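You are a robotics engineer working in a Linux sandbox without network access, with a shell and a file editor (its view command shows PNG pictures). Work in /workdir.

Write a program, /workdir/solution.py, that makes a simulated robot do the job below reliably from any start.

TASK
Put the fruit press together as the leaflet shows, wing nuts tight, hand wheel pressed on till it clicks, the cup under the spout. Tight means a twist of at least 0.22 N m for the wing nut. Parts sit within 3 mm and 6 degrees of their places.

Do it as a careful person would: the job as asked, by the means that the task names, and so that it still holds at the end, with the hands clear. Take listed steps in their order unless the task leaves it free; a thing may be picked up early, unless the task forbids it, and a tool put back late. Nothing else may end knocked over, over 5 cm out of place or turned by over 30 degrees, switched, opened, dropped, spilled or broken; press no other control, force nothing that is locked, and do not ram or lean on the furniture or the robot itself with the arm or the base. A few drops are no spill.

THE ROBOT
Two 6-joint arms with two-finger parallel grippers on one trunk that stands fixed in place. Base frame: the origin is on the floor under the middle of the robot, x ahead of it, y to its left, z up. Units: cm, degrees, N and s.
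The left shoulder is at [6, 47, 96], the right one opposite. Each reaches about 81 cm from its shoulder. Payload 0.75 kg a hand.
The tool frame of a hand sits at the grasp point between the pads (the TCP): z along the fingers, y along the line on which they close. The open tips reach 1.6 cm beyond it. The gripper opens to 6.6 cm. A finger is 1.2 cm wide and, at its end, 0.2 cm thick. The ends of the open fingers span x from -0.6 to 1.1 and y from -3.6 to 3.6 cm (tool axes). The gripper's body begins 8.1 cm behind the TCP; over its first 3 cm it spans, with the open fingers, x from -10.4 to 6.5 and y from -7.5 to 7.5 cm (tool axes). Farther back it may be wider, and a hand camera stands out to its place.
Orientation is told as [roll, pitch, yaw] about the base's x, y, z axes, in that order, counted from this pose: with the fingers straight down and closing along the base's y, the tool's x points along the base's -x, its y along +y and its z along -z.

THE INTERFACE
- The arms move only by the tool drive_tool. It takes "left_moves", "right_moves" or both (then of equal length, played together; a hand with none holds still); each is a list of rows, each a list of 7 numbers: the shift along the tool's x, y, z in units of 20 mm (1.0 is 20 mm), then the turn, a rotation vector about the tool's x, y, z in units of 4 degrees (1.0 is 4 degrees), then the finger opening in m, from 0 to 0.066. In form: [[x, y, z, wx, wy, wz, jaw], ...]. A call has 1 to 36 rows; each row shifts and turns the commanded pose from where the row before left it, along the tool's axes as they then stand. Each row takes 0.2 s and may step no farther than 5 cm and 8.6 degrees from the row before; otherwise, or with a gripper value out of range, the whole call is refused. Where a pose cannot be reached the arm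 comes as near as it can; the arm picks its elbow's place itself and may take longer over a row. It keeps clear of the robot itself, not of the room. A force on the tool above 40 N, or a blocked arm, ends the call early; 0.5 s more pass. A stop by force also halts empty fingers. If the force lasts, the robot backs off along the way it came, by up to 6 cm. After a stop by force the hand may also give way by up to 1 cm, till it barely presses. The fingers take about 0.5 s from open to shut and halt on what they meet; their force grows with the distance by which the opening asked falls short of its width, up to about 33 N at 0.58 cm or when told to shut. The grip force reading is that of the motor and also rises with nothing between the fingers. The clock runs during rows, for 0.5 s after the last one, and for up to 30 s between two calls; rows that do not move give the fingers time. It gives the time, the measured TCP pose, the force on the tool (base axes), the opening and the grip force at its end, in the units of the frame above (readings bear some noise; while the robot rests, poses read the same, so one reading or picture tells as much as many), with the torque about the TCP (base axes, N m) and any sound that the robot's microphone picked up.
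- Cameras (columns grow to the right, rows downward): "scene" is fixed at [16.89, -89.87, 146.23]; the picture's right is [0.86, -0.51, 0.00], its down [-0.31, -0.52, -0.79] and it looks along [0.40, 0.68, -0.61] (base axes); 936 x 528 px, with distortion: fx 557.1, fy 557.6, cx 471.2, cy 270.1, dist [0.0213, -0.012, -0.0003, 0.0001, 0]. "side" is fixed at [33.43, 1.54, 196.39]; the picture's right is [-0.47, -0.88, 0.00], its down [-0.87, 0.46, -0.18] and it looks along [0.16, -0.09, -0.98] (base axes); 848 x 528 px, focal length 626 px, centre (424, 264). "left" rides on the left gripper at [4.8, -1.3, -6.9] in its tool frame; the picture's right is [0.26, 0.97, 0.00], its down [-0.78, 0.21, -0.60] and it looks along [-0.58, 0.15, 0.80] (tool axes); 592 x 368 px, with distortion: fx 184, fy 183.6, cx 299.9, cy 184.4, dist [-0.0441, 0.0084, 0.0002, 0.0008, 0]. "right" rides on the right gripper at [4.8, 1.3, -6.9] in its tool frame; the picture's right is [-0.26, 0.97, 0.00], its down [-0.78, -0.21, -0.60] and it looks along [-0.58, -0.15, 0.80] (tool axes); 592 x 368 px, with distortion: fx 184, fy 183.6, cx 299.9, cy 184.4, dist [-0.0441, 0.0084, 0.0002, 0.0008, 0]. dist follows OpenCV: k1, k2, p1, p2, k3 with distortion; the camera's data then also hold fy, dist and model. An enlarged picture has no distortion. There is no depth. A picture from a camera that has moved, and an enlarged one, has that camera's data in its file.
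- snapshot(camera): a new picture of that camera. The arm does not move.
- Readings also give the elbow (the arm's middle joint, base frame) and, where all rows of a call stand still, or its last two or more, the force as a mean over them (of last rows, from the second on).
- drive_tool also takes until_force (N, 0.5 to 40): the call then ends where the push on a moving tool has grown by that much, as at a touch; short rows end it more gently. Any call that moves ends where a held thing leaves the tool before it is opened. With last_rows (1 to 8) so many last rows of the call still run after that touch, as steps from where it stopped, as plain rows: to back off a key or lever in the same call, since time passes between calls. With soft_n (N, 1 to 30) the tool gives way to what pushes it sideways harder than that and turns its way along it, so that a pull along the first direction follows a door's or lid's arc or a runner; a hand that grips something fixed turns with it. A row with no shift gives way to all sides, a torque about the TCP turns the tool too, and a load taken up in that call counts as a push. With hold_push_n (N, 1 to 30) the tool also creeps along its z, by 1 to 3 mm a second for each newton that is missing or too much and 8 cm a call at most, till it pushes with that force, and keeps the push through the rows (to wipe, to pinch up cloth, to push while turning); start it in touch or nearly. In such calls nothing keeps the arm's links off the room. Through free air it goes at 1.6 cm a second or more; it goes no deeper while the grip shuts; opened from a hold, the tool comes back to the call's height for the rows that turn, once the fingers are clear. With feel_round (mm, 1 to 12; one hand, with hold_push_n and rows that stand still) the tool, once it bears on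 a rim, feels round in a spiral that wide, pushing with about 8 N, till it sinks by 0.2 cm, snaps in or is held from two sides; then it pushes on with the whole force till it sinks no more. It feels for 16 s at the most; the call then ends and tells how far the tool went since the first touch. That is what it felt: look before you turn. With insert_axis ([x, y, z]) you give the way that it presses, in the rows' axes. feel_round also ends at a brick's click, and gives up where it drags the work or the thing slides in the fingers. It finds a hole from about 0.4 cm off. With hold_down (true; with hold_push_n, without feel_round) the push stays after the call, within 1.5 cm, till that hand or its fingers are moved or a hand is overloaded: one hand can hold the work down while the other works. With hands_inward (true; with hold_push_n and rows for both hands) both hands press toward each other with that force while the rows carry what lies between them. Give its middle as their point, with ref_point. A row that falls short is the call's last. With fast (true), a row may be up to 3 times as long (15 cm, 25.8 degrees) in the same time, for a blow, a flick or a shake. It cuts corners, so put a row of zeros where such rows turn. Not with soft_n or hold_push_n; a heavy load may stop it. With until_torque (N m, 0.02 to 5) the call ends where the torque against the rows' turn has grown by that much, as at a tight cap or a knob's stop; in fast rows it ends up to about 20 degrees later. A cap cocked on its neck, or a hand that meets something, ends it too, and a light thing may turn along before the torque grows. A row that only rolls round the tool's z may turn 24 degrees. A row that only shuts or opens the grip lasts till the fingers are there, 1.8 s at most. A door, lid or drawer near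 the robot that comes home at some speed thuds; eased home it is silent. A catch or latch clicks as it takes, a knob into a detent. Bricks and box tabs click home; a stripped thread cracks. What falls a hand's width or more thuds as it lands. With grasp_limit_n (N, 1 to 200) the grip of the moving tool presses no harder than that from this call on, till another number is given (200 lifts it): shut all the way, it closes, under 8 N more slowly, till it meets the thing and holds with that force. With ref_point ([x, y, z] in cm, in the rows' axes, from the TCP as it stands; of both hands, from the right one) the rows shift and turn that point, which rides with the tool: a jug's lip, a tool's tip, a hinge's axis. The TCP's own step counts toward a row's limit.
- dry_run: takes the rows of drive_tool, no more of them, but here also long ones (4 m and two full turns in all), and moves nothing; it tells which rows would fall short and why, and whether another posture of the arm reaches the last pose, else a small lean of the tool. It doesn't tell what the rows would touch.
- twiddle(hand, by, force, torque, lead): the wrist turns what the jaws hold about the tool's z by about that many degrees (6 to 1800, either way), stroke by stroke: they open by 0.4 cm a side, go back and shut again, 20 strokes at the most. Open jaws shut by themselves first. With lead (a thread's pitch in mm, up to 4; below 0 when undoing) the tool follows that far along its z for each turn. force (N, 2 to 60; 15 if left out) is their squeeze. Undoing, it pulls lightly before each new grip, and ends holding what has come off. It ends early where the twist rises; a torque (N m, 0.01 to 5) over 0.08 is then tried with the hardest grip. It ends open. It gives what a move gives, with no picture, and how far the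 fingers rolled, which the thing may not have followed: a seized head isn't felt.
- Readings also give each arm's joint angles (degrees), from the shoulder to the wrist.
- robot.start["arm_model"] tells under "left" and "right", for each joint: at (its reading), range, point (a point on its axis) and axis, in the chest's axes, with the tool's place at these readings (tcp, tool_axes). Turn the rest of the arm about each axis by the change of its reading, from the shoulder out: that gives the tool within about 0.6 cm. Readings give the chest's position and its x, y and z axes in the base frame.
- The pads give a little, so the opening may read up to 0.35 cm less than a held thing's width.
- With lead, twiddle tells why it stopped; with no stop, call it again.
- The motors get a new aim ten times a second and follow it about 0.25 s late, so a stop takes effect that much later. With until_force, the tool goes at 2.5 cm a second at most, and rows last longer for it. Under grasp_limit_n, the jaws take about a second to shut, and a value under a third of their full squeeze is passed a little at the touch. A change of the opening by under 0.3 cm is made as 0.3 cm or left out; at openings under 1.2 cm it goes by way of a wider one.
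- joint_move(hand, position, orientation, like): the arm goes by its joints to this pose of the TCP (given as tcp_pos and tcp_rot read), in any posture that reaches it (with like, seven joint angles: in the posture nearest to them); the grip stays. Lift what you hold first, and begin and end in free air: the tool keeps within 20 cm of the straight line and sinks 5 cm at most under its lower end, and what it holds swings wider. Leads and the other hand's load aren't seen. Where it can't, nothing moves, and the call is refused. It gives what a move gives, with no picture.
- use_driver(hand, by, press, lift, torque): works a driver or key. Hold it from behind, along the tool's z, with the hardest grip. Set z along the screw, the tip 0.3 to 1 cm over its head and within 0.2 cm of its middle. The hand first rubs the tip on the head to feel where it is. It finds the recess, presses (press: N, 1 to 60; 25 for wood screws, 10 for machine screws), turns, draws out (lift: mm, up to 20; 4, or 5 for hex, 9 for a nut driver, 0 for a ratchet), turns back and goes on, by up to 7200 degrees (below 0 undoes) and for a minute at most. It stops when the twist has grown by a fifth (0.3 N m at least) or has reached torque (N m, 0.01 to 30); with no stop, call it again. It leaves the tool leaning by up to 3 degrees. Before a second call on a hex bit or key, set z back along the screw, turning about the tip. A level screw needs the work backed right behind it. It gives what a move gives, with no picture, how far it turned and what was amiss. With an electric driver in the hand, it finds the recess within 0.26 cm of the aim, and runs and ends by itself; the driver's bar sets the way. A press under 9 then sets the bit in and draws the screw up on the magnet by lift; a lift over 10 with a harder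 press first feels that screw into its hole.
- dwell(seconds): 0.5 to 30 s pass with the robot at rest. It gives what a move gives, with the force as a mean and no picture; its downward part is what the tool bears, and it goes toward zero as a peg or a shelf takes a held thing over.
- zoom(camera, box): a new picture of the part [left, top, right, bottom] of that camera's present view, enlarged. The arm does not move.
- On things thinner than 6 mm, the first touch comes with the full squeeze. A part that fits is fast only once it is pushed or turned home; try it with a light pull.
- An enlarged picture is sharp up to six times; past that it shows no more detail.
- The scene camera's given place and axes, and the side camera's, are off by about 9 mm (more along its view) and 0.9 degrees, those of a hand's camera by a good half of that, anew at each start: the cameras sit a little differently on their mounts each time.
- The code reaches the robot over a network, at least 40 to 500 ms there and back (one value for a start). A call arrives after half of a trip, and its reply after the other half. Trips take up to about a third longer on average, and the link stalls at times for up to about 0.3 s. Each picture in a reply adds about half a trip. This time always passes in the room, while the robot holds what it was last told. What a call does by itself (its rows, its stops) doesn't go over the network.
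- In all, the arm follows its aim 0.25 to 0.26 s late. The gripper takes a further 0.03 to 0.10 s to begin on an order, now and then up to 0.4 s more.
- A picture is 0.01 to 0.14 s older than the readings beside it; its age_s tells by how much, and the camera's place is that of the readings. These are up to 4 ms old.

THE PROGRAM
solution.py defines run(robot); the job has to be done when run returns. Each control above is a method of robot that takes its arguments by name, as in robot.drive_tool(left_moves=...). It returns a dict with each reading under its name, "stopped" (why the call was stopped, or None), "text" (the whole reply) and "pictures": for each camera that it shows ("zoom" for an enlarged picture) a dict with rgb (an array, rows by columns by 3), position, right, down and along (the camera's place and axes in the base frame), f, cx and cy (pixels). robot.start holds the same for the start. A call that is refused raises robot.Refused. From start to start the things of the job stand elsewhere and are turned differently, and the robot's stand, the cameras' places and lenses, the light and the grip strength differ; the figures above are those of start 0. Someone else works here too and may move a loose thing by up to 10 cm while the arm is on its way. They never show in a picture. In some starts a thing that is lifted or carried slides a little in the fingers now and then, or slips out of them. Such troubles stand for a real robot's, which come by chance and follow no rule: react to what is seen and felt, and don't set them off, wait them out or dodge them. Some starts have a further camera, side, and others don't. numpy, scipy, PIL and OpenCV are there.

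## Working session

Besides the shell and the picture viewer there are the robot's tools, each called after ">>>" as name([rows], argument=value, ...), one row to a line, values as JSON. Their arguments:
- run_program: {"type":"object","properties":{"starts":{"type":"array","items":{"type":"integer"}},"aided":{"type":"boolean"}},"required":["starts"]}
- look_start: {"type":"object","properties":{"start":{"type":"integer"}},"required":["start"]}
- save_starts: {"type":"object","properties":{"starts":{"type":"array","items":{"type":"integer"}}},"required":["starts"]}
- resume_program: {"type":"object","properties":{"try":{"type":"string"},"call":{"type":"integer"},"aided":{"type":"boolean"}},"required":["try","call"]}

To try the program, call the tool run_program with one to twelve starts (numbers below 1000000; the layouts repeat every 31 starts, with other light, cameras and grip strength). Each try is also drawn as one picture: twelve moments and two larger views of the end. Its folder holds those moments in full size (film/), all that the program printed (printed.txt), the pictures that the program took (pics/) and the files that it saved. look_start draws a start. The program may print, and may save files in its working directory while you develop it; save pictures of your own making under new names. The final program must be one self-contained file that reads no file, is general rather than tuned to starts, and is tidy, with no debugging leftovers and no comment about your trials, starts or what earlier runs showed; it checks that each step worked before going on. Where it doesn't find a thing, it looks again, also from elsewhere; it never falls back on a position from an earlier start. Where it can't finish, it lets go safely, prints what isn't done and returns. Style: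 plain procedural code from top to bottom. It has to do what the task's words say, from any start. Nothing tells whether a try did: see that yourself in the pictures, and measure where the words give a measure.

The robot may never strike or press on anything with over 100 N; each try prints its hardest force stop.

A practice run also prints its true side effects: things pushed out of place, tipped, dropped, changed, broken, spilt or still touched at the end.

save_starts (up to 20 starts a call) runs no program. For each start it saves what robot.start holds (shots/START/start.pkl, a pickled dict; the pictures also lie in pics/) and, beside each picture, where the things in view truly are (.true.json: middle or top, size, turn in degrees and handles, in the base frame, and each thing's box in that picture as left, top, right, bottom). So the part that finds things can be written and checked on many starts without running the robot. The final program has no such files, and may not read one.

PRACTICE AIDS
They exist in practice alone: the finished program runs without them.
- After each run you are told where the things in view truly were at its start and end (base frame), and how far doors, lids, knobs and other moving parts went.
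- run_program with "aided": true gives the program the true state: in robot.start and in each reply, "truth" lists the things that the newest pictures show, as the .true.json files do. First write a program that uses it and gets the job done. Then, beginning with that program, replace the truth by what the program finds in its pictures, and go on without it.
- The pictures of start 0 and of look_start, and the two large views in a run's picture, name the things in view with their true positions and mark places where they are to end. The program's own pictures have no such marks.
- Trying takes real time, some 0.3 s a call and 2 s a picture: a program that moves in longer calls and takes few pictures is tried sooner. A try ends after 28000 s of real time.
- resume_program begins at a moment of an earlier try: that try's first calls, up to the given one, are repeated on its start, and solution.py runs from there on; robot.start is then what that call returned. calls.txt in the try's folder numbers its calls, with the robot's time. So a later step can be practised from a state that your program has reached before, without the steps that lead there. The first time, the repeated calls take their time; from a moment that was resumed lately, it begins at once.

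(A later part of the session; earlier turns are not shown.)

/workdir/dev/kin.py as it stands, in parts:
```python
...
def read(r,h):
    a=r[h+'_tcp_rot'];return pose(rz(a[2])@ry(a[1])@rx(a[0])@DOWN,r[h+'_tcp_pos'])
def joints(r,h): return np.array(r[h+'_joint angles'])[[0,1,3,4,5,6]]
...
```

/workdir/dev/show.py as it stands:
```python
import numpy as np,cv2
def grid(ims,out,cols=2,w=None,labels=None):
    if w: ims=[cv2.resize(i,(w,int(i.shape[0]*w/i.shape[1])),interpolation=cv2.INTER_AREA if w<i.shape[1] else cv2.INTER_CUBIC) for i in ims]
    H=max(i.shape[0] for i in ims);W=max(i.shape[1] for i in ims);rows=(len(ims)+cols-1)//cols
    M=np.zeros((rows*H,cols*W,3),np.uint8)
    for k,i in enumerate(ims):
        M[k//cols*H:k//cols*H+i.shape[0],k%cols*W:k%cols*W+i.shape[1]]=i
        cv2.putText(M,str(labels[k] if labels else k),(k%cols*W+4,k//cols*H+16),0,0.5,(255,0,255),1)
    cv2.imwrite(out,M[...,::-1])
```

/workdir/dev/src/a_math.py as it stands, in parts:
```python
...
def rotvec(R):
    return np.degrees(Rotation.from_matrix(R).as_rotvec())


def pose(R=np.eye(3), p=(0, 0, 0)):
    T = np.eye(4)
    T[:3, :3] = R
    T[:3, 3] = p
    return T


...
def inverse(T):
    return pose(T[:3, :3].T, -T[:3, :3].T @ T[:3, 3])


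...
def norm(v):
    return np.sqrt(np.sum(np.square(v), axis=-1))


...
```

View /tmp/a.png

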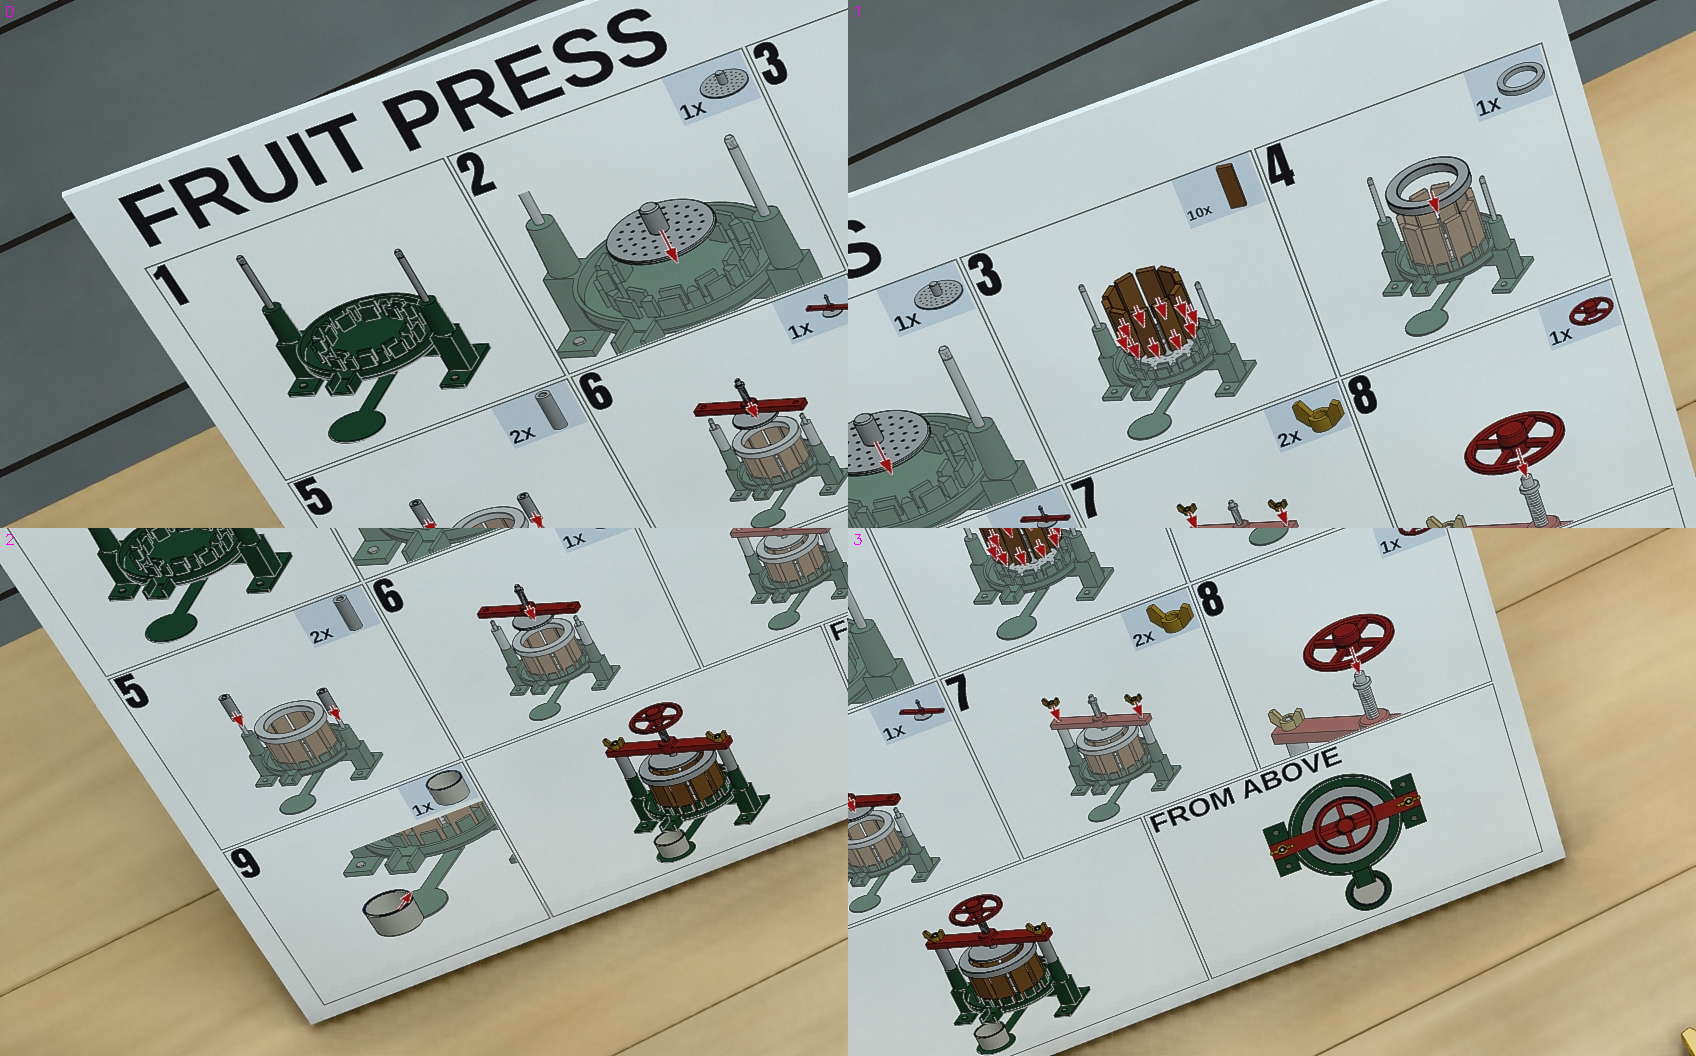

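View /tmp/b.png

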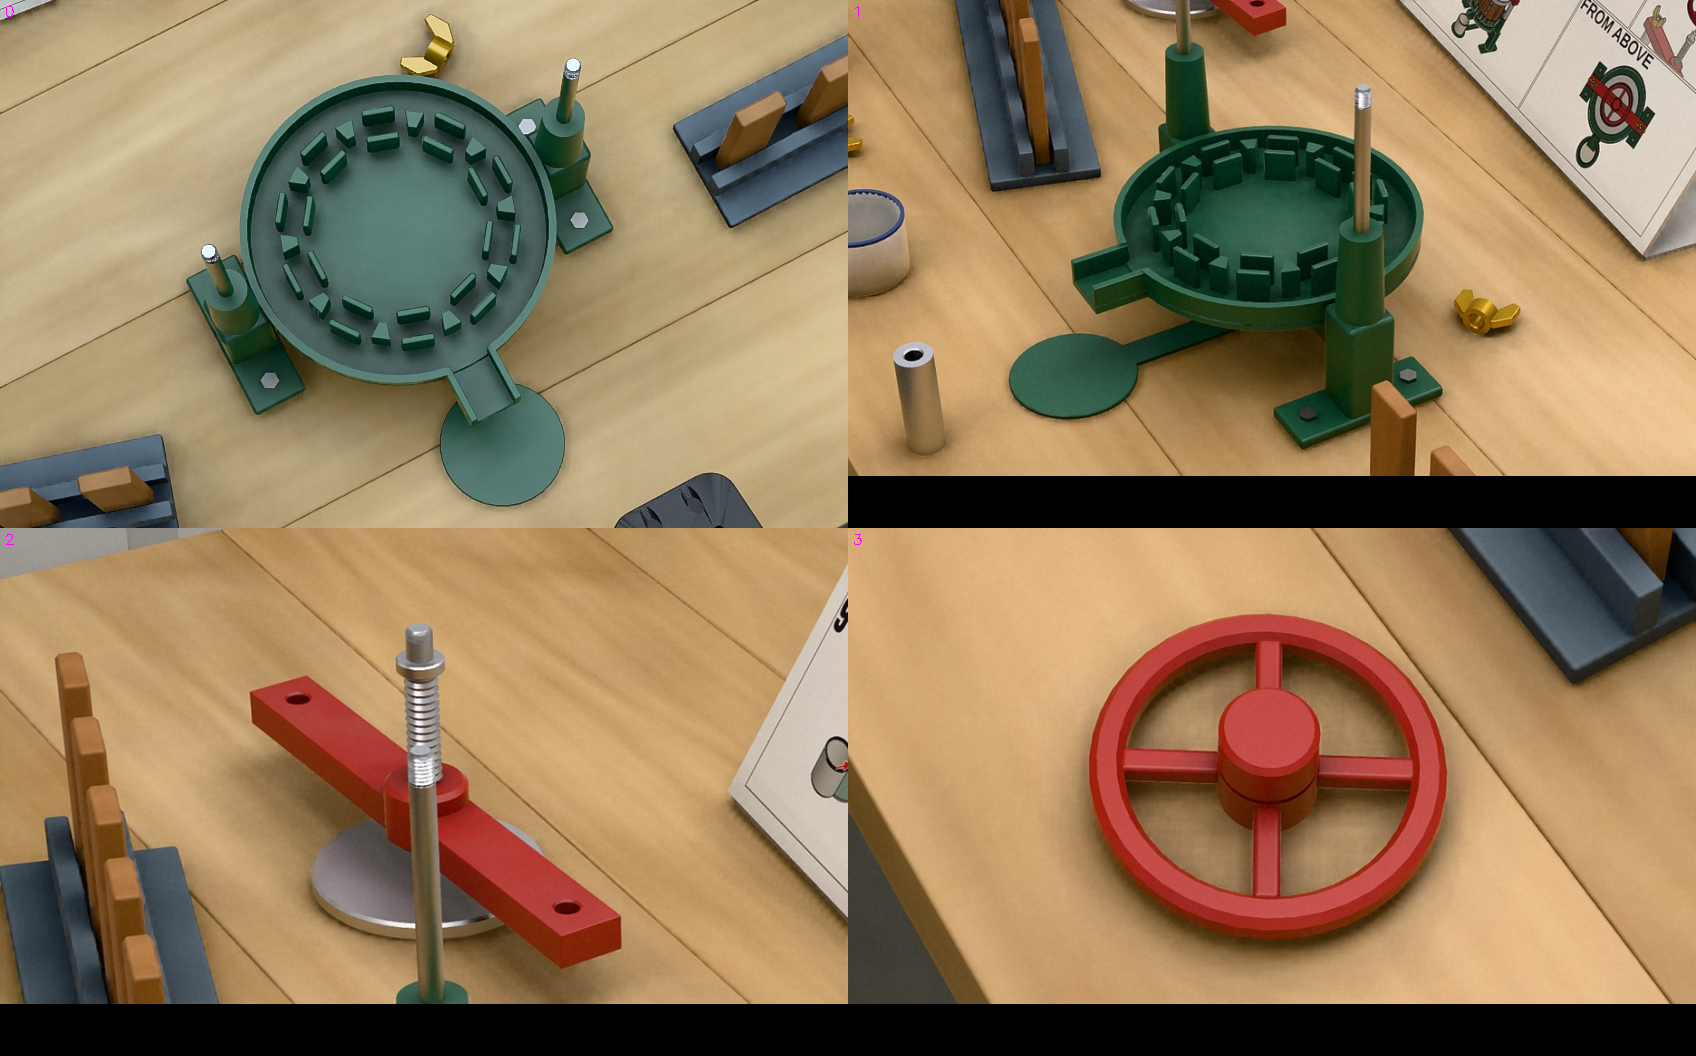

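```bash
cd /workdir; python3 - <<'E'
import sys,pickle;sys.path.insert(0,'dev')
from show import *
ims=[]
for s in (0,2,24):
    d=pickle.load(open(f'runs/007_start{s}/hand.pkl','rb'))
    for o in d['obs']:
        if 'g' in o and o['h']=='right': ims+= [o['g']['scene']['rgb'],o['g']['side']['rgb']]
ims=[(255*(i/255.)**0.6).astype(np.uint8) for i in ims]
grid(ims[:12],'/tmp/a.png',3,w=620)
d=pickle.load(open(f'runs/007_start0/hand.pkl','rb'))
grid([(255*(d['obs'][i]['p']['rgb']/255.)**0.7).astype(np.uint8) for i in (0,5,20,25)],'/tmp/b.png',2,w=888)
E
```

```text
(no output)
```

View /tmp/a.png

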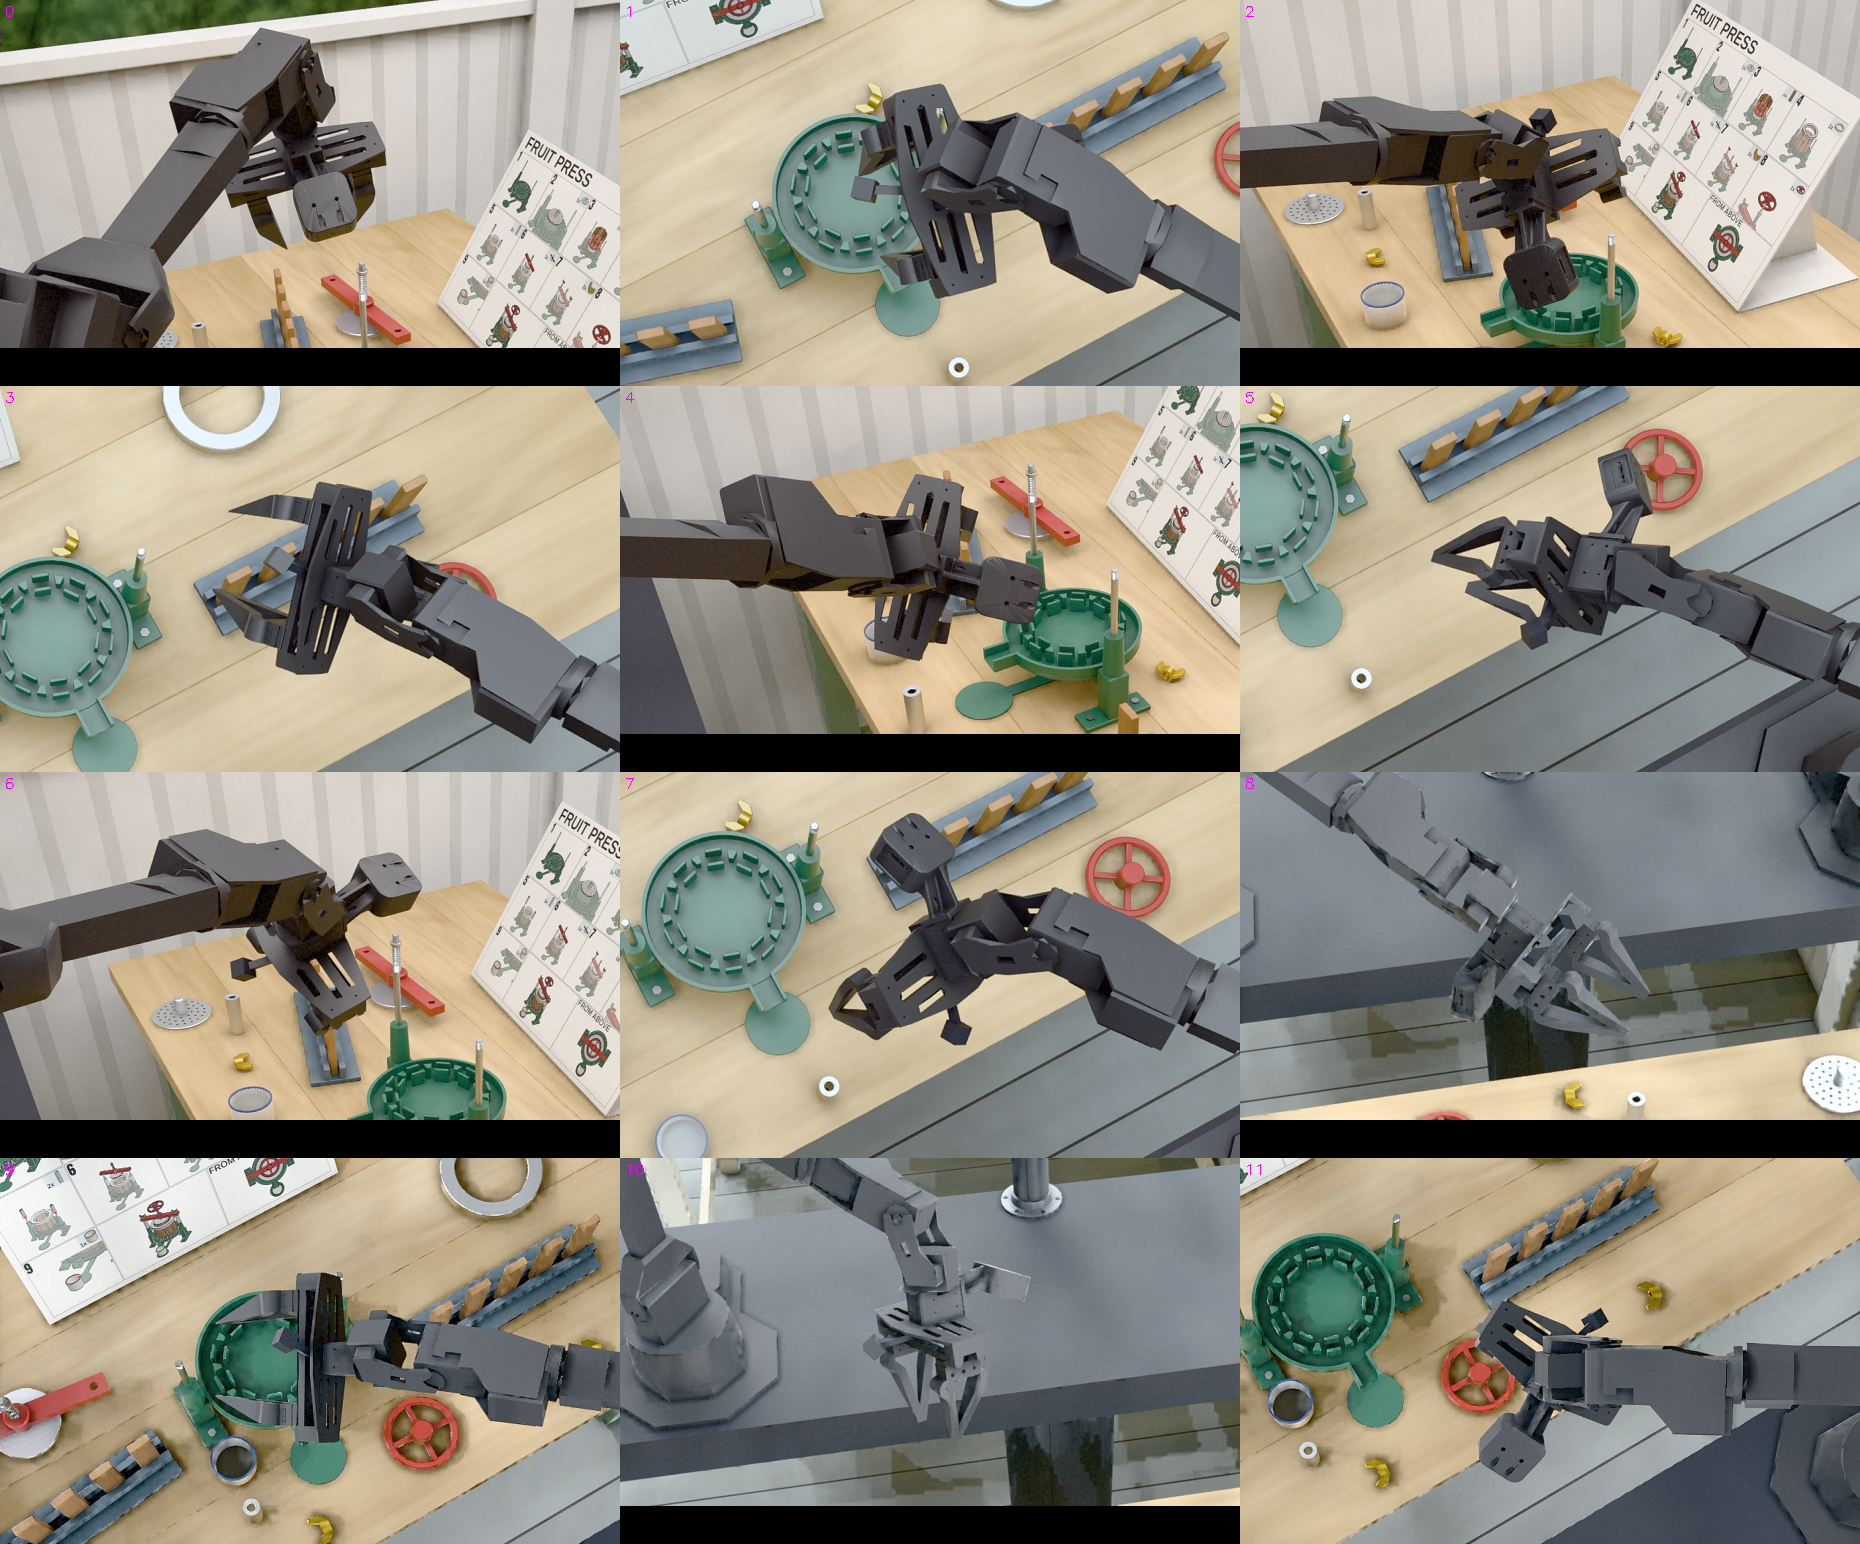

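View /tmp/b.png

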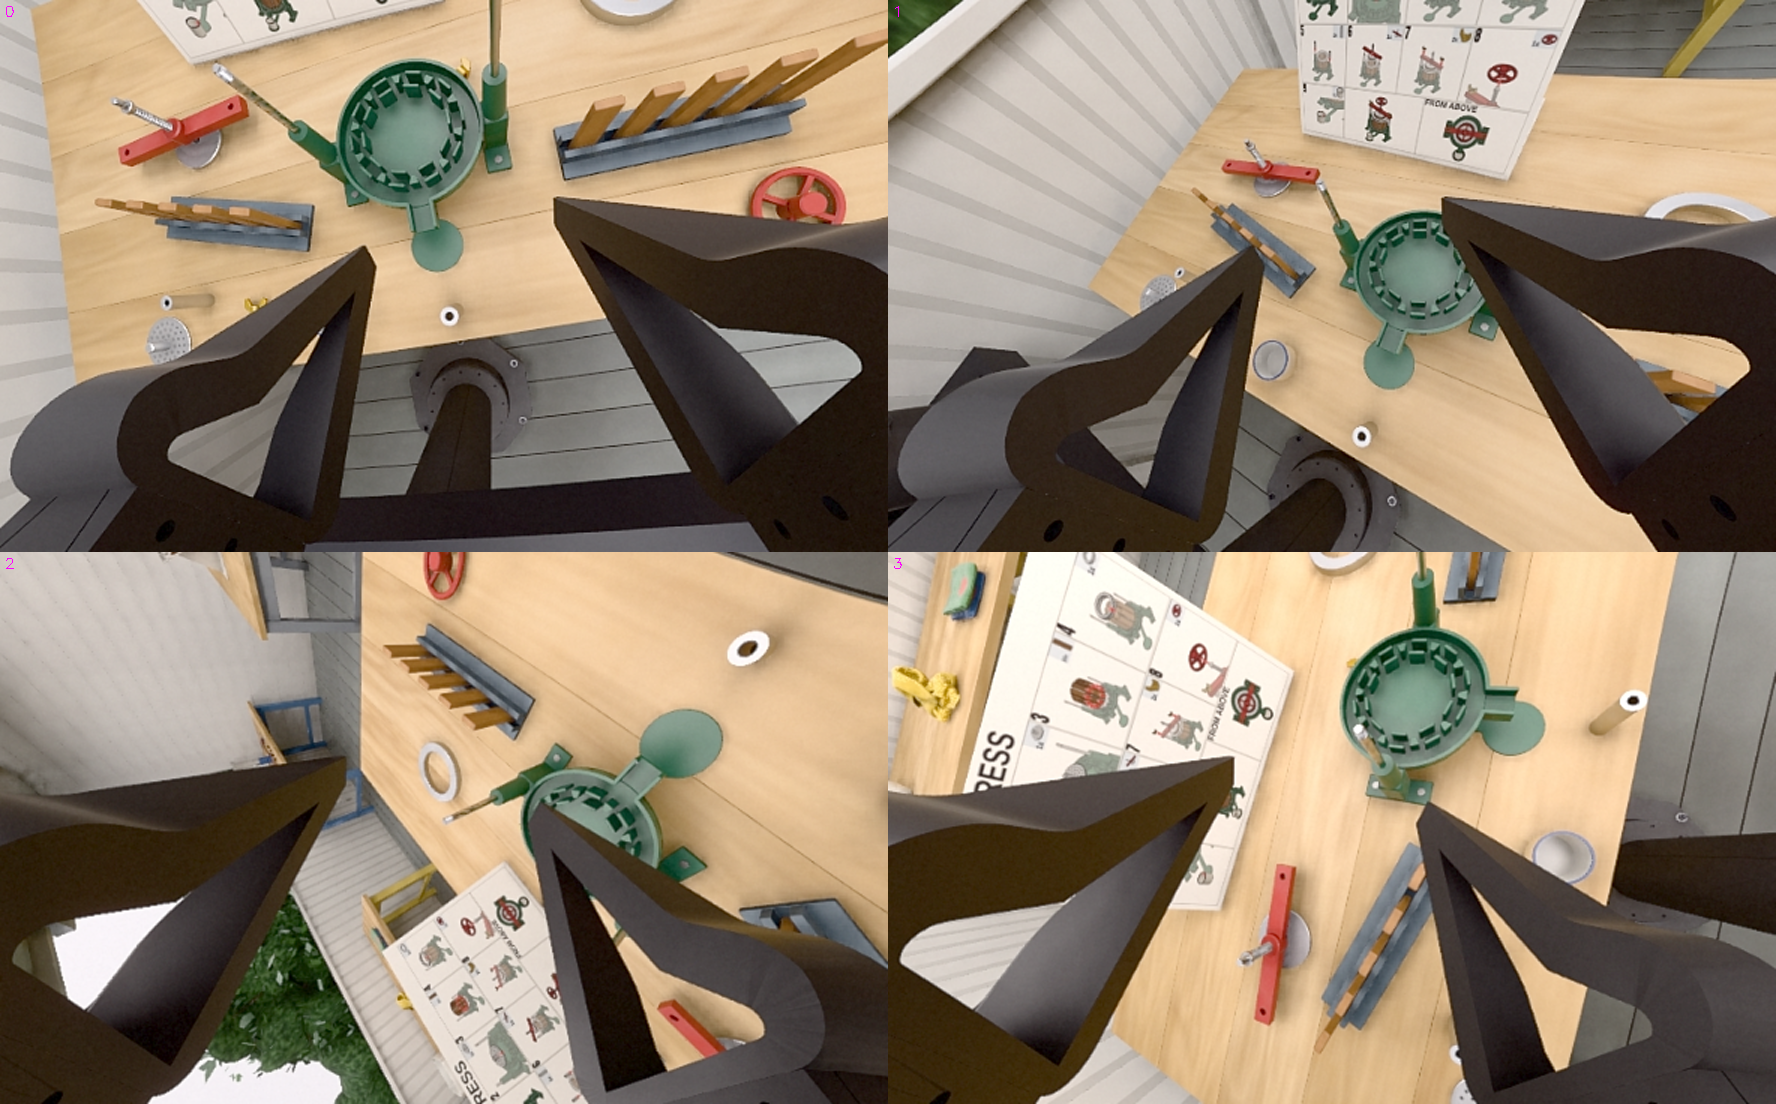

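```bash
cd /workdir/dev; export OMP_NUM_THREADS=1 OPENBLAS_NUM_THREADS=1; python3 - <<'E'
import pickle,kin,numpy as np
from scipy.optimize import least_squares
np.set_printoptions(suppress=True,linewidth=160,precision=3)
d=pickle.load(open('../runs/007_start0/hand.pkl','rb'))
o=d['obs'][3];print({k:v for k,v in o['r'].items() if k!='text' and 'left' not in k});print(o['r']['text']);print({k:v for k,v in o['p'].items() if k!='rgb'})
st=pickle.load(open('../shots/0/start.pkl','rb'));print(st['arm_model']['right'])
for s in (0,2,24):
    d=pickle.load(open(f'../runs/007_start{s}/hand.pkl','rb'))
    for h in ('right','left'):
        O=[o for o in d['obs'] if o['h']==h]
        def f(x):
            kin.L1,kin.L2,kin.L3,kin.BEND=x[:4];kin.SH[h]=x[4:7];out=[]
            for o in O:
                A=kin.fk(h,kin.joints(o['r'],h));B=kin.read(o['r'],h);out.append(np.r_[A[:3,3]-B[:3,3],kin.rv(A[:3,:3]@B[:3,:3].T)*.4])
            return np.ravel(out)
        x0=np.r_[30.6,30,20,11.3,6,-47*kin.SG[h],96];r=least_squares(f,x0);print(s,h,r.x,'rms',f(x0).reshape(-1,6).std(0),f(r.x).reshape(-1,6).std(0))
E
```

```text
{'stopped': None, 't': 44.9, 'right_tcp_pos': [51.2, -9.04, 107.68], 'right_tcp_rot': [10.0, 21.4, -98.6], 'right_ft_force': [-7.5, -6.1, -4.4], 'right_mean force': [-8.13, -6.14, -4.46], 'right_ft_torque': [-0.01, -0.09, 0.07], 'right_finger_gap': 6.6, 'right_finger_force': 0.1, 'right_joint angles': [37.6, 37.6, 0.0, 33.1, 7.1, 86.7, 139.1], 'right_elbow': [24.21, -32.9, 116.1], 'chest position': [0.0, 0.02, 95.99], 'chest axes': [[1.0, 0.0, 0.0], [0.0, 1.0, 0.0], [0.0, 0.0, 1.0]]}
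t: 44.9
left_tcp_pos: [31.6, 42.45, 117.86]
left_tcp_rot: [-0.9, -40.1, -9.5]
left_ft_force: [0.1, -0.8, -0.1]
left_mean force: [0.29, -0.6, 0.65]
left_ft_torque: [-0.03, 0.03, 0.01]
left_finger_gap: 6.6
left_finger_force: 0.2
left_joint angles: [9.2, -40.5, 0.0, 110.1, 1.1, 70.4, -0.6]
left_elbow: [-8.79, 49.42, 122.7]
right_tcp_pos: [51.2, -9.04, 107.68]
right_tcp_rot: [10.0, 21.4, -98.6]
right_ft_force: [-7.5, -6.1, -4.4]
right_mean force: [-8.13, -6.14, -4.46]
right_ft_torque: [-0.01, -0.09, 0.07]
right_finger_gap: 6.6
right_finger_force: 0.1
right_joint angles: [37.6, 37.6, 0.0, 33.1, 7.1, 86.7, 139.1]
right_elbow: [24.21, -32.9, 116.1]
chest position: [0.0, 0.02, 95.99]
chest axes: [[1.0, 0.0, 0.0], [0.0, 1.0, 0.0], [0.0, 0.0, 1.0]]
{'position': array([ 51.41,  -7.23, 115.85]), 'right': array([ 0.897, -0.438,  0.063]), 'down': array([-0.441, -0.868,  0.229]), 'along': array([-0.046, -0.233, -0.971]), 'f': 184.0, 'cx': 299.9, 'cy': 184.4, 'fy': 183.6, 'dist': array([-0.044,  0.008,  0.   ,  0.001,  0.   ]), 'model': 'radial', 'age_s': 0.098}
{'at': [60.22, 13.61, 0.0, 69.87, 0.01, 97.69, 59.79], 'range': [[-175.0, 175.0], [-104.0, 70.0], [0.0, 0.0], [2.0, 178.0], [-175.0, 175.0], [-105.0, 126.0], [-175.0, 175.0]], 'point': [[6.0, -47.0, -4.81], [6.0, -47.0, 0.0], [6.0, -47.0, 0.0], [12.38, -35.85, 27.76], [22.25, -18.6, 30.03], [27.19, -9.98, 31.16], [27.08, -10.16, 20.69]], 'axis': [[0.0, 0.0, 1.0], [-0.8679, 0.4967, 0.0], [0.0, 0.0, 0.0], [-0.8679, 0.4967, 0.0], [0.4935, 0.8623, 0.1135], [-0.8679, 0.4967, 0.0002], [-0.0104, -0.0177, -0.9998]], 'slides': [False, False, False, False, False, False, False], 'tcp': [26.99, -10.33, 11.19], 'tool_axes': [[-0.9999, -0.0066, 0.0097], [-0.0067, 0.9998, -0.0176], [-0.0096, -0.0177, -0.9998]]}
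0 right [ 30.616  29.964  19.973  11.338   5.976 -47.015  95.989] rms [0.022 0.026 0.031 0.025 0.019 0.021] [0.022 0.025 0.029 0.025 0.019 0.021]
0 left [30.589 29.918 19.964 11.264  6.039 46.936 96.001] rms [0.024 0.028 0.036 0.025 0.024 0.014] [0.022 0.026 0.033 0.025 0.024 0.014]
2 right [ 30.566  30.005  19.939  11.319   5.983 -47.005  96.011] rms [0.021 0.027 0.041 0.021 0.024 0.019] [0.019 0.024 0.033 0.021 0.024 0.019]
2 left [30.566 30.005 19.962 11.177  6.026 46.979 95.993] rms [0.027 0.022 0.039 0.029 0.019 0.019] [0.025 0.021 0.034 0.029 0.019 0.019]
24 right [ 30.613  29.945  19.958  11.244   6.027 -46.966  95.966] rms [0.024 0.026 0.041 0.017 0.027 0.02 ] [0.024 0.021 0.04  0.017 0.027 0.02 ]
24 left [30.598 29.945 19.908 11.215  6.048 46.929 95.925] rms [0.026 0.029 0.042 0.023 0.021 0.021] [0.02  0.018 0.037 0.023 0.021 0.021]
```

```bash
cd /workdir; cat runs/005_start0/solution.py; head -c 7000 runs/005_start0/printed.txt; head -5 runs/005_start0/calls.txt | cut -c1-300
```

```text
import sys; sys.path.insert(0,'/workdir/dev')
from kin import *
def run(robot):
    r=robot.start
    for h in ('left','right'):
        print(np.round(inv(fk(h,joints(r,h)))@read(r,h),3), ik(h,read(r,h))[0].round(1), joints(r,h))
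    h='right'
    def show(tag,r,T):
        M=read(r,h)
        print(tag,r['t'],'dp',np.round((M[:3,3]-T[:3,3])*10,1),'dr',np.round(rv(M[:3,:3]@T[:3,:3].T),1),'F',r['right_ft_force'],r.get('right_joint angles'),r['stopped'])
    r=robot.drive_tool(right_moves=[[0,0,0,0,0,0,.066]]); print(r.keys())
    r=robot.dwell(seconds=0.5); print(r.keys())
    T=tool([52,-14,99],36,45)
    r=jmove(robot,robot.start,h,T); show('arr',r,T)
    for i in range(2): r=robot.drive_tool(right_moves=[[0,0,0,0,0,0,.066]]); show('zero',r,T)
    r=robot.dwell(seconds=3); show('dwell',r,T)
    for d in ([.1,0,0],[-.1,0,0],[0,.1,0],[0,-.1,0],[0,0,.1],[0,0,-.1]):
        for i in range(6):
            r=robot.drive_tool(right_moves=[list(T[:3,:3].T@d/2)+[0,0,0,.066]]); show(str(d),r,T)
    for d in ([0,0,3],[0,0,-3],[0,0,3],[0,0,-3],[0,3,0],[0,-3,0],[3,0,0],[-3,0,0]):
        r=robot.drive_tool(right_moves=[list(T[:3,:3].T@d/2/3)+[0,0,0,.066]]*3); show(str(d),r,T)
[[ 1.     0.002  0.     0.012]
 [-0.002  1.     0.001  0.061]
 [-0.    -0.001  1.    -0.011]
 [ 0.     0.     0.     1.   ]] [49.8  5.  78.3 -0.  97.9 49.7] [49.8  5.1 78.3  0.  97.8 49.6]
[[ 1.     0.    -0.     0.019]
 [-0.     1.     0.001 -0.013]
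 [ 0.    -0.001  1.    -0.044]
 [ 0.     0.     0.     1.   ]] [60.2 13.5 69.9  0.  97.7 59.8] [60.2 13.6 69.9  0.  97.7 59.8]
dict_keys(['stopped', 'text', 't', 'left_tcp_pos', 'left_tcp_rot', 'left_ft_force', 'left_mean force', 'left_ft_torque', 'left_finger_gap', 'left_finger_force', 'left_joint angles', 'left_elbow', 'right_tcp_pos', 'right_tcp_rot', 'right_ft_force', 'right_mean force', 'right_ft_torque', 'right_finger_gap', 'right_finger_force', 'right_joint angles', 'right_elbow', "right joints allow a turn about the tool's z of", 'chest position', 'chest axes', 'truth', 'pictures'])
dict_keys(['stopped', 'text', 't', 'left_tcp_pos', 'left_tcp_rot', 'left_ft_force', 'left_mean force', 'left_ft_torque', 'left_finger_gap', 'left_finger_force', 'left_joint angles', 'left_elbow', 'right_tcp_pos', 'right_tcp_rot', 'right_ft_force', 'right_mean force', 'right_ft_torque', 'right_finger_gap', 'right_finger_force', 'right_joint angles', 'right_elbow', 'chest position', 'chest axes', 'truth', 'pictures'])
arr 4.5 dp [-3.  -0.2  8.3] dr [ 0.7  0.2 -0.1] F [0.4, 0.8, 2.3] [35.6, 15.4, 0.0, 92.9, 1.5, 26.6, -1.1] None
zero 5.3 dp [-2.9 -0.1  8. ] dr [ 0.7  0.1 -0.1] F [-0.2, 1.0, 2.2] [35.6, 15.4, 0.0, 93.0, 1.6, 26.4, -1.2] None
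zero 6.2 dp [-3.  -0.2  7.8] dr [ 0.6  0.2 -0.1] F [0.2, 1.6, 2.9] [35.6, 15.5, 0.0, 93.0, 1.6, 26.4, -1.2] None
dwell 9.9 dp [-3.3 -0.3  6.3] dr [ 0.6  0.3 -0.1] F [0.9, 1.1, 1.1] [35.6, 15.5, 0.0, 93.1, 1.6, 26.3, -1.3] None
[0.1, 0, 0] 10.7 dp [-3.1  0.2  3.6] dr [0.4 0.5 0. ] F [-2.3, -0.5, 0.5] [35.6, 15.8, 0.0, 93.1, 1.7, 26.3, -1.4] None
[0.1, 0, 0] 11.6 dp [-3.   0.3  0.4] dr [0.2 0.8 0. ] F [-3.9, -2.5, -0.1] [35.6, 16.1, 0.0, 93.1, 1.7, 26.3, -1.4] None
[0.1, 0, 0] 12.5 dp [-2.9  0.4  0.4] dr [0.2 0.8 0. ] F [-3.8, -1.1, 0.8] [35.6, 16.1, 0.0, 93.1, 1.7, 26.3, -1.4] None
[0.1, 0, 0] 13.3 dp [-2.5  0.2 -1.7] dr [0.1 0.9 0.1] F [-5.3, -2.8, 0.0] [35.5, 16.4, 0.0, 93.0, 2.1, 26.3, -1.9] None
[0.1, 0, 0] 14.2 dp [-1.1  0.7 -1.6] dr [0.2 0.9 0.1] F [-6.2, -3.0, -0.4] [35.4, 16.6, 0.0, 92.7, 2.2, 26.3, -2.1] None
[0.1, 0, 0] 15.1 dp [ 0.8  0.3 -1.1] dr [0.2 0.8 0.1] F [-5.6, -3.3, -0.6] [35.2, 16.8, 0.0, 92.4, 2.4, 26.4, -2.4] None
[-0.1, 0, 0] 15.9 dp [ 1.   0.3 -0.9] dr [0.2 0.8 0.1] F [-2.3, -1.9, 0.0] [35.2, 16.8, 0.0, 92.3, 2.4, 26.4, -2.4] None
[-0.1, 0, 0] 16.8 dp [ 1.2  0.3 -0.9] dr [0.2 0.7 0.2] F [0.0, -0.2, 0.5] [35.2, 16.8, 0.0, 92.3, 2.4, 26.4, -2.4] None
[-0.1, 0, 0] 17.7 dp [ 1.2  0.2 -0.9] dr [0.2 0.7 0.2] F [0.8, 0.8, 0.2] [35.2, 16.8, 0.0, 92.3, 2.4, 26.4, -2.4] None
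[-0.1, 0, 0] 18.6 dp [ 1.3 -0.1 -1.3] dr [0.1 0.6 0.2] F [3.8, 2.3, 1.4] [35.2, 16.8, 0.0, 92.4, 2.1, 26.3, -2.4] None
[-0.1, 0, 0] 19.5 dp [ 1.6 -0.2 -1.4] dr [0.1 0.6 0. ] F [3.3, 1.0, 1.4] [35.2, 16.8, 0.0, 92.4, 2.0, 26.2, -2.1] None
[-0.1, 0, 0] 20.4 dp [ 1.5 -0.3 -1.5] dr [0.1 0.6 0.1] F [2.7, 0.7, 0.3] [35.2, 16.8, 0.0, 92.5, 1.9, 26.2, -2.1] None
[0, 0.1, 0] 21.2 dp [ 1.4 -0.2 -1.6] dr [ 0.1  0.5 -0. ] F [2.4, 0.2, 1.0] [35.3, 16.8, 0.0, 92.5, 1.7, 26.2, -1.8] None
[0, 0.1, 0] 22.1 dp [ 1.3 -0.1 -1.7] dr [ 0.1  0.5 -0. ] F [3.2, 0.9, 0.0] [35.3, 16.8, 0.0, 92.5, 1.7, 26.1, -1.8] None
[0, 0.1, 0] 23.0 dp [ 0.1  1.2 -1.8] dr [0.1 0.5 0.1] F [1.0, -0.7, 0.0] [35.5, 16.8, 0.0, 92.5, 1.3, 26.1, -1.3] None
[0, 0.1, 0] 23.9 dp [ 0.1  1.2 -1.8] dr [0.1 0.5 0.1] F [1.3, -0.8, 0.4] [35.5, 16.8, 0.0, 92.5, 1.3, 26.1, -1.3] None
[0, 0.1, 0] 24.8 dp [-0.6  2.3 -2. ] dr [ 0.1  0.5 -0. ] F [-2.2, -2.0, -0.3] [35.7, 16.8, 0.0, 92.5, 1.0, 26.1, -0.9] None
[0, 0.1, 0] 25.6 dp [-0.8  2.3 -2.1] dr [-0.   0.6 -0. ] F [-2.9, -3.5, -0.8] [35.7, 16.8, 0.0, 92.5, 0.9, 26.2, -0.8] None
[0, -0.1, 0] 26.5 dp [-0.8  2.5 -2.1] dr [-0.   0.6 -0. ] F [-3.3, -1.4, -0.3] [35.7, 16.8, 0.0, 92.5, 1.0, 26.2, -0.8] None
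[0, -0.1, 0] 27.4 dp [-0.8  2.6 -2. ] dr [ 0.1  0.7 -0.1] F [-0.2, 0.2, 0.2] [35.7, 16.8, 0.0, 92.5, 1.0, 26.2, -0.8] None
[0, -0.1, 0] 28.2 dp [-0.7  2.8 -1.9] dr [ 0.2  0.6 -0.1] F [1.7, 1.2, 0.7] [35.7, 16.8, 0.0, 92.5, 1.1, 26.1, -0.8] None
[0, -0.1, 0] 29.1 dp [-1.   3.  -1.8] dr [ 0.3  0.7 -0.1] F [2.5, 3.5, 1.7] [35.7, 16.8, 0.0, 92.5, 1.4, 26.1, -1.0] None
[0, -0.1, 0] 30.0 dp [-1.2  3.1 -1.9] dr [0.3 0.7 0. ] F [1.8, 1.9, 1.4] [35.7, 16.8, 0.0, 92.5, 1.5, 26.1, -1.2] None
[0, -0.1, 0] 30.9 dp [-1.3  3.1 -2. ] dr [0.3 0.7 0.2] F [3.1, 3.9, 0.4] [35.7, 16.8, 0.0, 92.5, 1.9, 26.1, -1.7] None
[0, 0, 0.1] 31.8 dp [-0.6  2.2 -2.3] dr [0.3 0.7 0.1] F [1.5, 2.4, 0.5] [35.6, 16.8, 0.0, 92.6, 2.0, 26.1, -1.8] None
[0, 0, 0.1] 32.7 dp [-1.1  1.8 -2.8] dr [0.2 0.9 0.1] F [2.6, 2.0, 0.1] [35.6, 16.8, 0.0, 92.6, 2.0, 26.3, -1.8] None
[0, 0, 0.1] 33.6 dp [-1.1  1.6 -2.7] dr [0.1 0.9 0.1] F [3.9, 2.7, -0.1] [35.6, 16.8, 0.0, 92.6, 2.0, 26.3, -1.8] None
[0, 0, 0.1] 34.4 dp [-1.5  1.2 -3.1] dr [-0.   1.1  0.1] F [2.7, 2.4, -1.0] [35.5, 16.8, 0.0, 92.6, 2.0, 26.5, -1.8] None
[0, 0, 0.1] 35.3 dp [-1.8  0.9 -3.5] dr [-0.1  1.1  0.2] F [2.4, 1.2, -3.1] [35.5, 16.8, 0.0, 92.6, 1.9, 26.6, -1.8] None
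[0, 0, 0.1] 36.2 dp [-2.1  0.6 -3.7] dr [-0.2  1.3  0.3] F [0.9, 0.5, -1.9] [35.5, 16.8, 0.0, 92.6, 1.9, 26.8, -1.8] None
[0, 0, -0.1] 37.1 dp [-2.1  0.6 -3.5] dr [-0.2  1.2  0.3] F [0.5, 0.3, -1.4] [35.5, 16.8, 0.0, 92.6, 1.8, 26.8, -1.8] None
[0, 0, -0.1] 38.0 dp [-2.1  0.6 -3.4] dr [-0.2  1.2  0.3] F [1.4, 1.3, -0.7] [35.5, 16.7, 0.0, 92.6, 1.8, 26.8, -1.8] None
[0, 0, -0.1] 38.8 dp [-1.9  0.7 -3.1] dr [-0.2  1.1  0.2] F [2.1, 2.3, 0.1] [35.5, 16.7, 0.0, 92.6, 1.9, 26.8, -1.8] None
[0, 0, -0.1] 39.7 dp [-1.4  1.  -2.4] dr [-0.1  0.9  0.2] F [3.7, 3.0, -0.2] [35.5, 16.7, 0.0, 92.6, 1.9, 26.5, -1.8] None
[0, 0, -0.1] 40.6 dp [-1.2  1.1 -2.2] dr [-0.   0.9  0.1] F [3.9, 2.2, 0.9] [35.5, 16.7, 0.0, 92.7, 1.9, 26.4, -1.8] None
[0, 0, -0.1] 41.5 dp [-1.   1.2 -2.3] dr [0.1 0.7 0.1] F [4.1, 2.8, 1.1] [35.5, 16.7, 0.0, 92.8, 1.9, 26.1, -1.8] None
[0, 0, 3] 42.7 dp [-3.3 -0.5 15.3] dr [-0.6  1.6  0.3] F [-0.2, 0.8, -2.7] [35.5, 15.6, 0.0, 90.4, 1.6, 30.9, -1.7] None
[0, 0, -3] 44.0 dp [-1.1  1.1  4.7] dr [0.6 0.1 0.2] F [0.5, 1.0, 3.0] [35.5, 16.0, 0.0, 92.7, 1.9, 26.0, -1.8] None
[0, 0, 3] 45.3 dp [-2.6  0.1 14.9] dr [-0.6  1.6  0.3] F [-0.1, -1.3, -3.0] [35.5, 15.8, 0.0, 90.1, 1.6, 30.9, -1.7] None
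[0, 0, -3] 46.6 dp [-0.2  1.6  6.6] dr [0.6 0.1 0.2] F [0.8, -0.5, 2.8] [35.5, 16.1, 0.0, 92.3, 1.9, 26.4, -1.8] None
[0, 3, 0] 47.9 dp [-0.2 26.7 -1.7] dr [-0.   0.6  0.1] F [-5.3, -4.6, -2.3] [38.3, 19.5, 0.0, 88.3, -2.8, 27.7, 4.2] None
[0, -3, 0] 49.2 dp [-0.5  3.4 -8.4] dr [-0.2  1.2  0.2] F [4.9, 5.3, 0.3] [35.7, 17.6, 0.0, 92.4, 1.6, 26.1, -1.4] None
[3, 0, 0] 50.5 dp [25.3  0.4 -3.9] dr [0.3 0.8 0.1] F [-5.9, -3.8, -1.4] [33.5, 20.7, 0.0, 86.9, 4.9, 28.1, -5.8] None
[-3, 0, 0] 51.9 dp [ 2.5  0.5 -9.7] dr [-0.3  1.1  0. ] F [6.0, 3.7, -0.9] [35.2, 17.7, 1 0.9 s drive_tool
2 2.0 s dwell
3 4.5 s drive_tool
4 5.3 s drive_tool
5 6.2 s drive_tool
```

```bash
mkdir -p /workdir/dev/src; cd /workdir/dev; cat > src/c_kinematics.py <<'E'


# ---------------------------------------------------------------- arm kinematics

UPPER_ARM, FOREARM, HAND, BEND = 30.585, 29.98, 19.96, 11.25
LOWEST = np.array([-172.0, -100, 28.0, -170, -100, -170])
HIGHEST = np.array([172.0, 66, 170, 170, 121, 170])
FINGERS_DOWN = np.diag([-1.0, 1, -1])


def turns(axis, degrees):
    """Rotation matrices about a base axis (0, 1 or 2), for any array of angles."""
    c, s = np.cos(np.radians(degrees)), np.sin(np.radians(degrees))
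    R = np.zeros(np.shape(degrees) + (3, 3))
    i, j = (axis + 1) % 3, (axis + 2) % 3
    R[..., axis, axis], R[..., i, i], R[..., j, j], R[..., i, j], R[..., j, i] = 1, c, c, -s, s
    return R


def poses(R, p):
    T = np.zeros(np.broadcast_shapes(R.shape[:-2], np.shape(p)[:-1]) + (4, 4))
    T[..., :3, :3], T[..., :3, 3], T[..., 3, 3] = R, p, 1
    return T


def links(arm, q):
    """Poses of the upper arm (at the shoulder), the forearm (at the elbow) and the tool."""
    swing = turns(2, q[..., 0])
    upper = swing @ turns(1, q[..., 1] + BEND)
    elbow = arm.shoulder + upper[..., 2] * UPPER_ARM
    fore = swing @ turns(1, q[..., 1] + q[..., 2]) @ turns(2, q[..., 3])
    tool = fore @ turns(1, q[..., 4]) @ turns(2, q[..., 5])
    tcp = elbow + fore[..., 2] * FOREARM + tool[..., 2] * HAND
    return poses(upper, arm.shoulder), poses(fore, elbow), poses(tool, tcp)


def forward(arm, q):
    return links(arm, q)[2]


def backward(arm, T, near):
    """The joint angles for tool poses T, with the wrist bent the way that lies nearest to the angles near."""
    w = T[..., :3, 3] - T[..., :3, 2] * HAND - arm.shoulder
    d = np.maximum(norm(w), 1.0)
    swing = np.degrees(np.arctan2(w[..., 1], w[..., 0]))
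    drop = np.degrees(np.arccos(w[..., 2] / d))
    a = np.degrees(np.arccos(np.clip((UPPER_ARM ** 2 + d * d - FOREARM ** 2) / (2 * UPPER_ARM * d), -1, 1)))
    b = np.degrees(np.arccos(np.clip((FOREARM ** 2 + d * d - UPPER_ARM ** 2) / (2 * FOREARM * d), -1, 1)))
    W = np.swapaxes(turns(2, swing) @ turns(1, drop + b), -1, -2) @ T[..., :3, :3]
    both = [np.stack([swing, drop - a - BEND, a + b + BEND,
                      np.degrees(np.arctan2(s * W[..., 1, 2], s * W[..., 0, 2])),
                      s * np.degrees(np.arccos(np.clip(W[..., 2, 2], -1, 1))),
                      np.degrees(np.arctan2(s * W[..., 2, 1], -s * W[..., 2, 0]))], -1) for s in (1, -1)]
    return np.where((norm(both[0] - near) <= norm(both[1] - near))[..., None], *both)


def allowed(q):
    return np.all((q >= LOWEST) & (q <= HIGHEST), -1)


def jacobian(arm, q):
    """How the tool is nudged by one degree of each joint."""
    upper, fore, tool = links(arm, q)
    wrist = tool[:3, 3] - tool[:3, 2] * HAND
    axes = np.array([Z, upper[:3, 1], upper[:3, 1], fore[:3, 2], fore[:3, 1], tool[:3, 2]])
    pivots = np.array([arm.shoulder, arm.shoulder, fore[:3, 3], wrist, wrist, wrist])
    return np.hstack([np.radians(np.cross(axes, tool[:3, 3] - pivots)), axes]).T


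def read_joints(arm, reply):
    """The motors' angles; the tool's reading has more digits and sharpens them."""
    q = np.array(reply[arm.name + '_joint angles'])[[0, 1, 3, 4, 5, 6]] * arm.mirror
    roll, pitch, yaw = reply[arm.name + '_tcp_rot']
    T = pose(turns(2, yaw) @ turns(1, pitch) @ turns(0, roll) @ FINGERS_DOWN, reply[arm.name + '_tcp_pos'])
    weight = np.array([6, 6, 6, 1, 1, 1])
    J = jacobian(arm, q) * weight[:, None]
    return q + np.linalg.solve(J.T @ J + np.eye(6), J.T @ (weight * gap(forward(arm, q), T)))
E
cat > load.py <<'E'
import glob,os
os.environ.setdefault('OMP_NUM_THREADS','1')
def load(g,upto='z'):
    for f in sorted(glob.glob('/workdir/dev/src/*.py')):
        if os.path.basename(f)[0]<=upto: exec(compile(open(f).read(),f,'exec'),g)
E
cat > exp_util.py <<'E'
from load import load
load(globals(),'c')
import pickle,os
def mkarm(name):
    s=1 if name=='right' else -1
    return Record(name=name,shoulder=np.array([6,-47.*s,96]),mirror=np.array([s,1,1,s,1,s]),jaw=6.6)
def rpy(T):
    return Rotation.from_matrix(T[:3,:3]@FINGERS_DOWN).as_euler('xyz',degrees=True)
def jm(robot,a,q):
    T=forward(a,q);r=robot.joint_move(hand=a.name,position=T[:3,3].tolist(),orientation=rpy(T).tolist(),like=np.insert(q*a.mirror,2,0).tolist());a.aim=q.copy();return r
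def rows(a,Q):
    T=forward(a,np.vstack([a.aim,Q]));a.aim=np.array(Q[-1]);out=[]
    for A,B in zip(T[:-1],T[1:]):
        D=inverse(A)@B;out.append([*(D[:3,3]/2),*(rotvec(D[:3,:3])/4),a.jaw/100])
    return out
def go(robot,a,q):
    n=int(np.abs(q-a.aim).sum()/6)+1;Q=np.linspace(a.aim,q,n+1)[1:]
    while True:
        aim=a.aim.copy();R=np.array(rows(a,Q));a.aim=aim
        if norm(R[:,:3]).max()<2 and norm(R[:,3:6]).max()<2: break
        n+=1;Q=np.linspace(a.aim,q,n+1)[1:]
    for i in range(0,n,36): r=robot.drive_tool(**{a.name+'_moves':rows(a,Q[i:i+36])})
    return r
def tool(p,az,tilt,roll=0): return pose(turns(2,az)@turns(1,180-tilt)@turns(2,roll),p)
E
cat > ../solution.py <<'E'
import sys; sys.path.insert(0,'/workdir/dev')
from exp_util import *
def run(robot):
    A=[mkarm('right'),mkarm('left')];log=[]
    for Q0 in ([[20,10,70,0,60,0],[-10,35,45,30,40,60]],[[10,40,40,0,30,0],[0,-20,100,-40,70,-60]]):
        Q0=np.array(Q0,float)
        for a,q in zip(A,Q0): r=jm(robot,a,q)
        def rec(r,tag): log.append((tag,r['t'],[a.aim.copy() for a in A],[read_joints(a,r) for a in A],[r[a.name+'_ft_force'] for a in A],r['stopped']))
        rec(r,'jm')
        sg=np.array([1,1,1,1,1,1.])
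        def step(ds,tag):
            r=robot.drive_tool(**{a.name+'_moves':rows(a,np.array([q+d*sg for d in ds])) for a,q in zip(A,Q0)});rec(r,tag)
        step([-1,-2,-3],'-3');step([-1.5,0],'0')
        for t in (.5,.5,2,4): rec(robot.dwell(seconds=t),'dwell')
        for d in np.arange(1,11)*.1: step([d],'+%.1f'%d)
        for d in 1-np.arange(1,18)*.2: step([d],'%.1f'%d)
        step([-1,0,1],'1');step([0,-1,-2,-2,-2,-2,-2],'-2hold');step(list(np.linspace(-2,1,15)),'slow1');step(list(np.linspace(1,-2,15)),'slow-2')
    pickle.dump(log,open('log.pkl','wb'))
E
```

```text
(no output)
```

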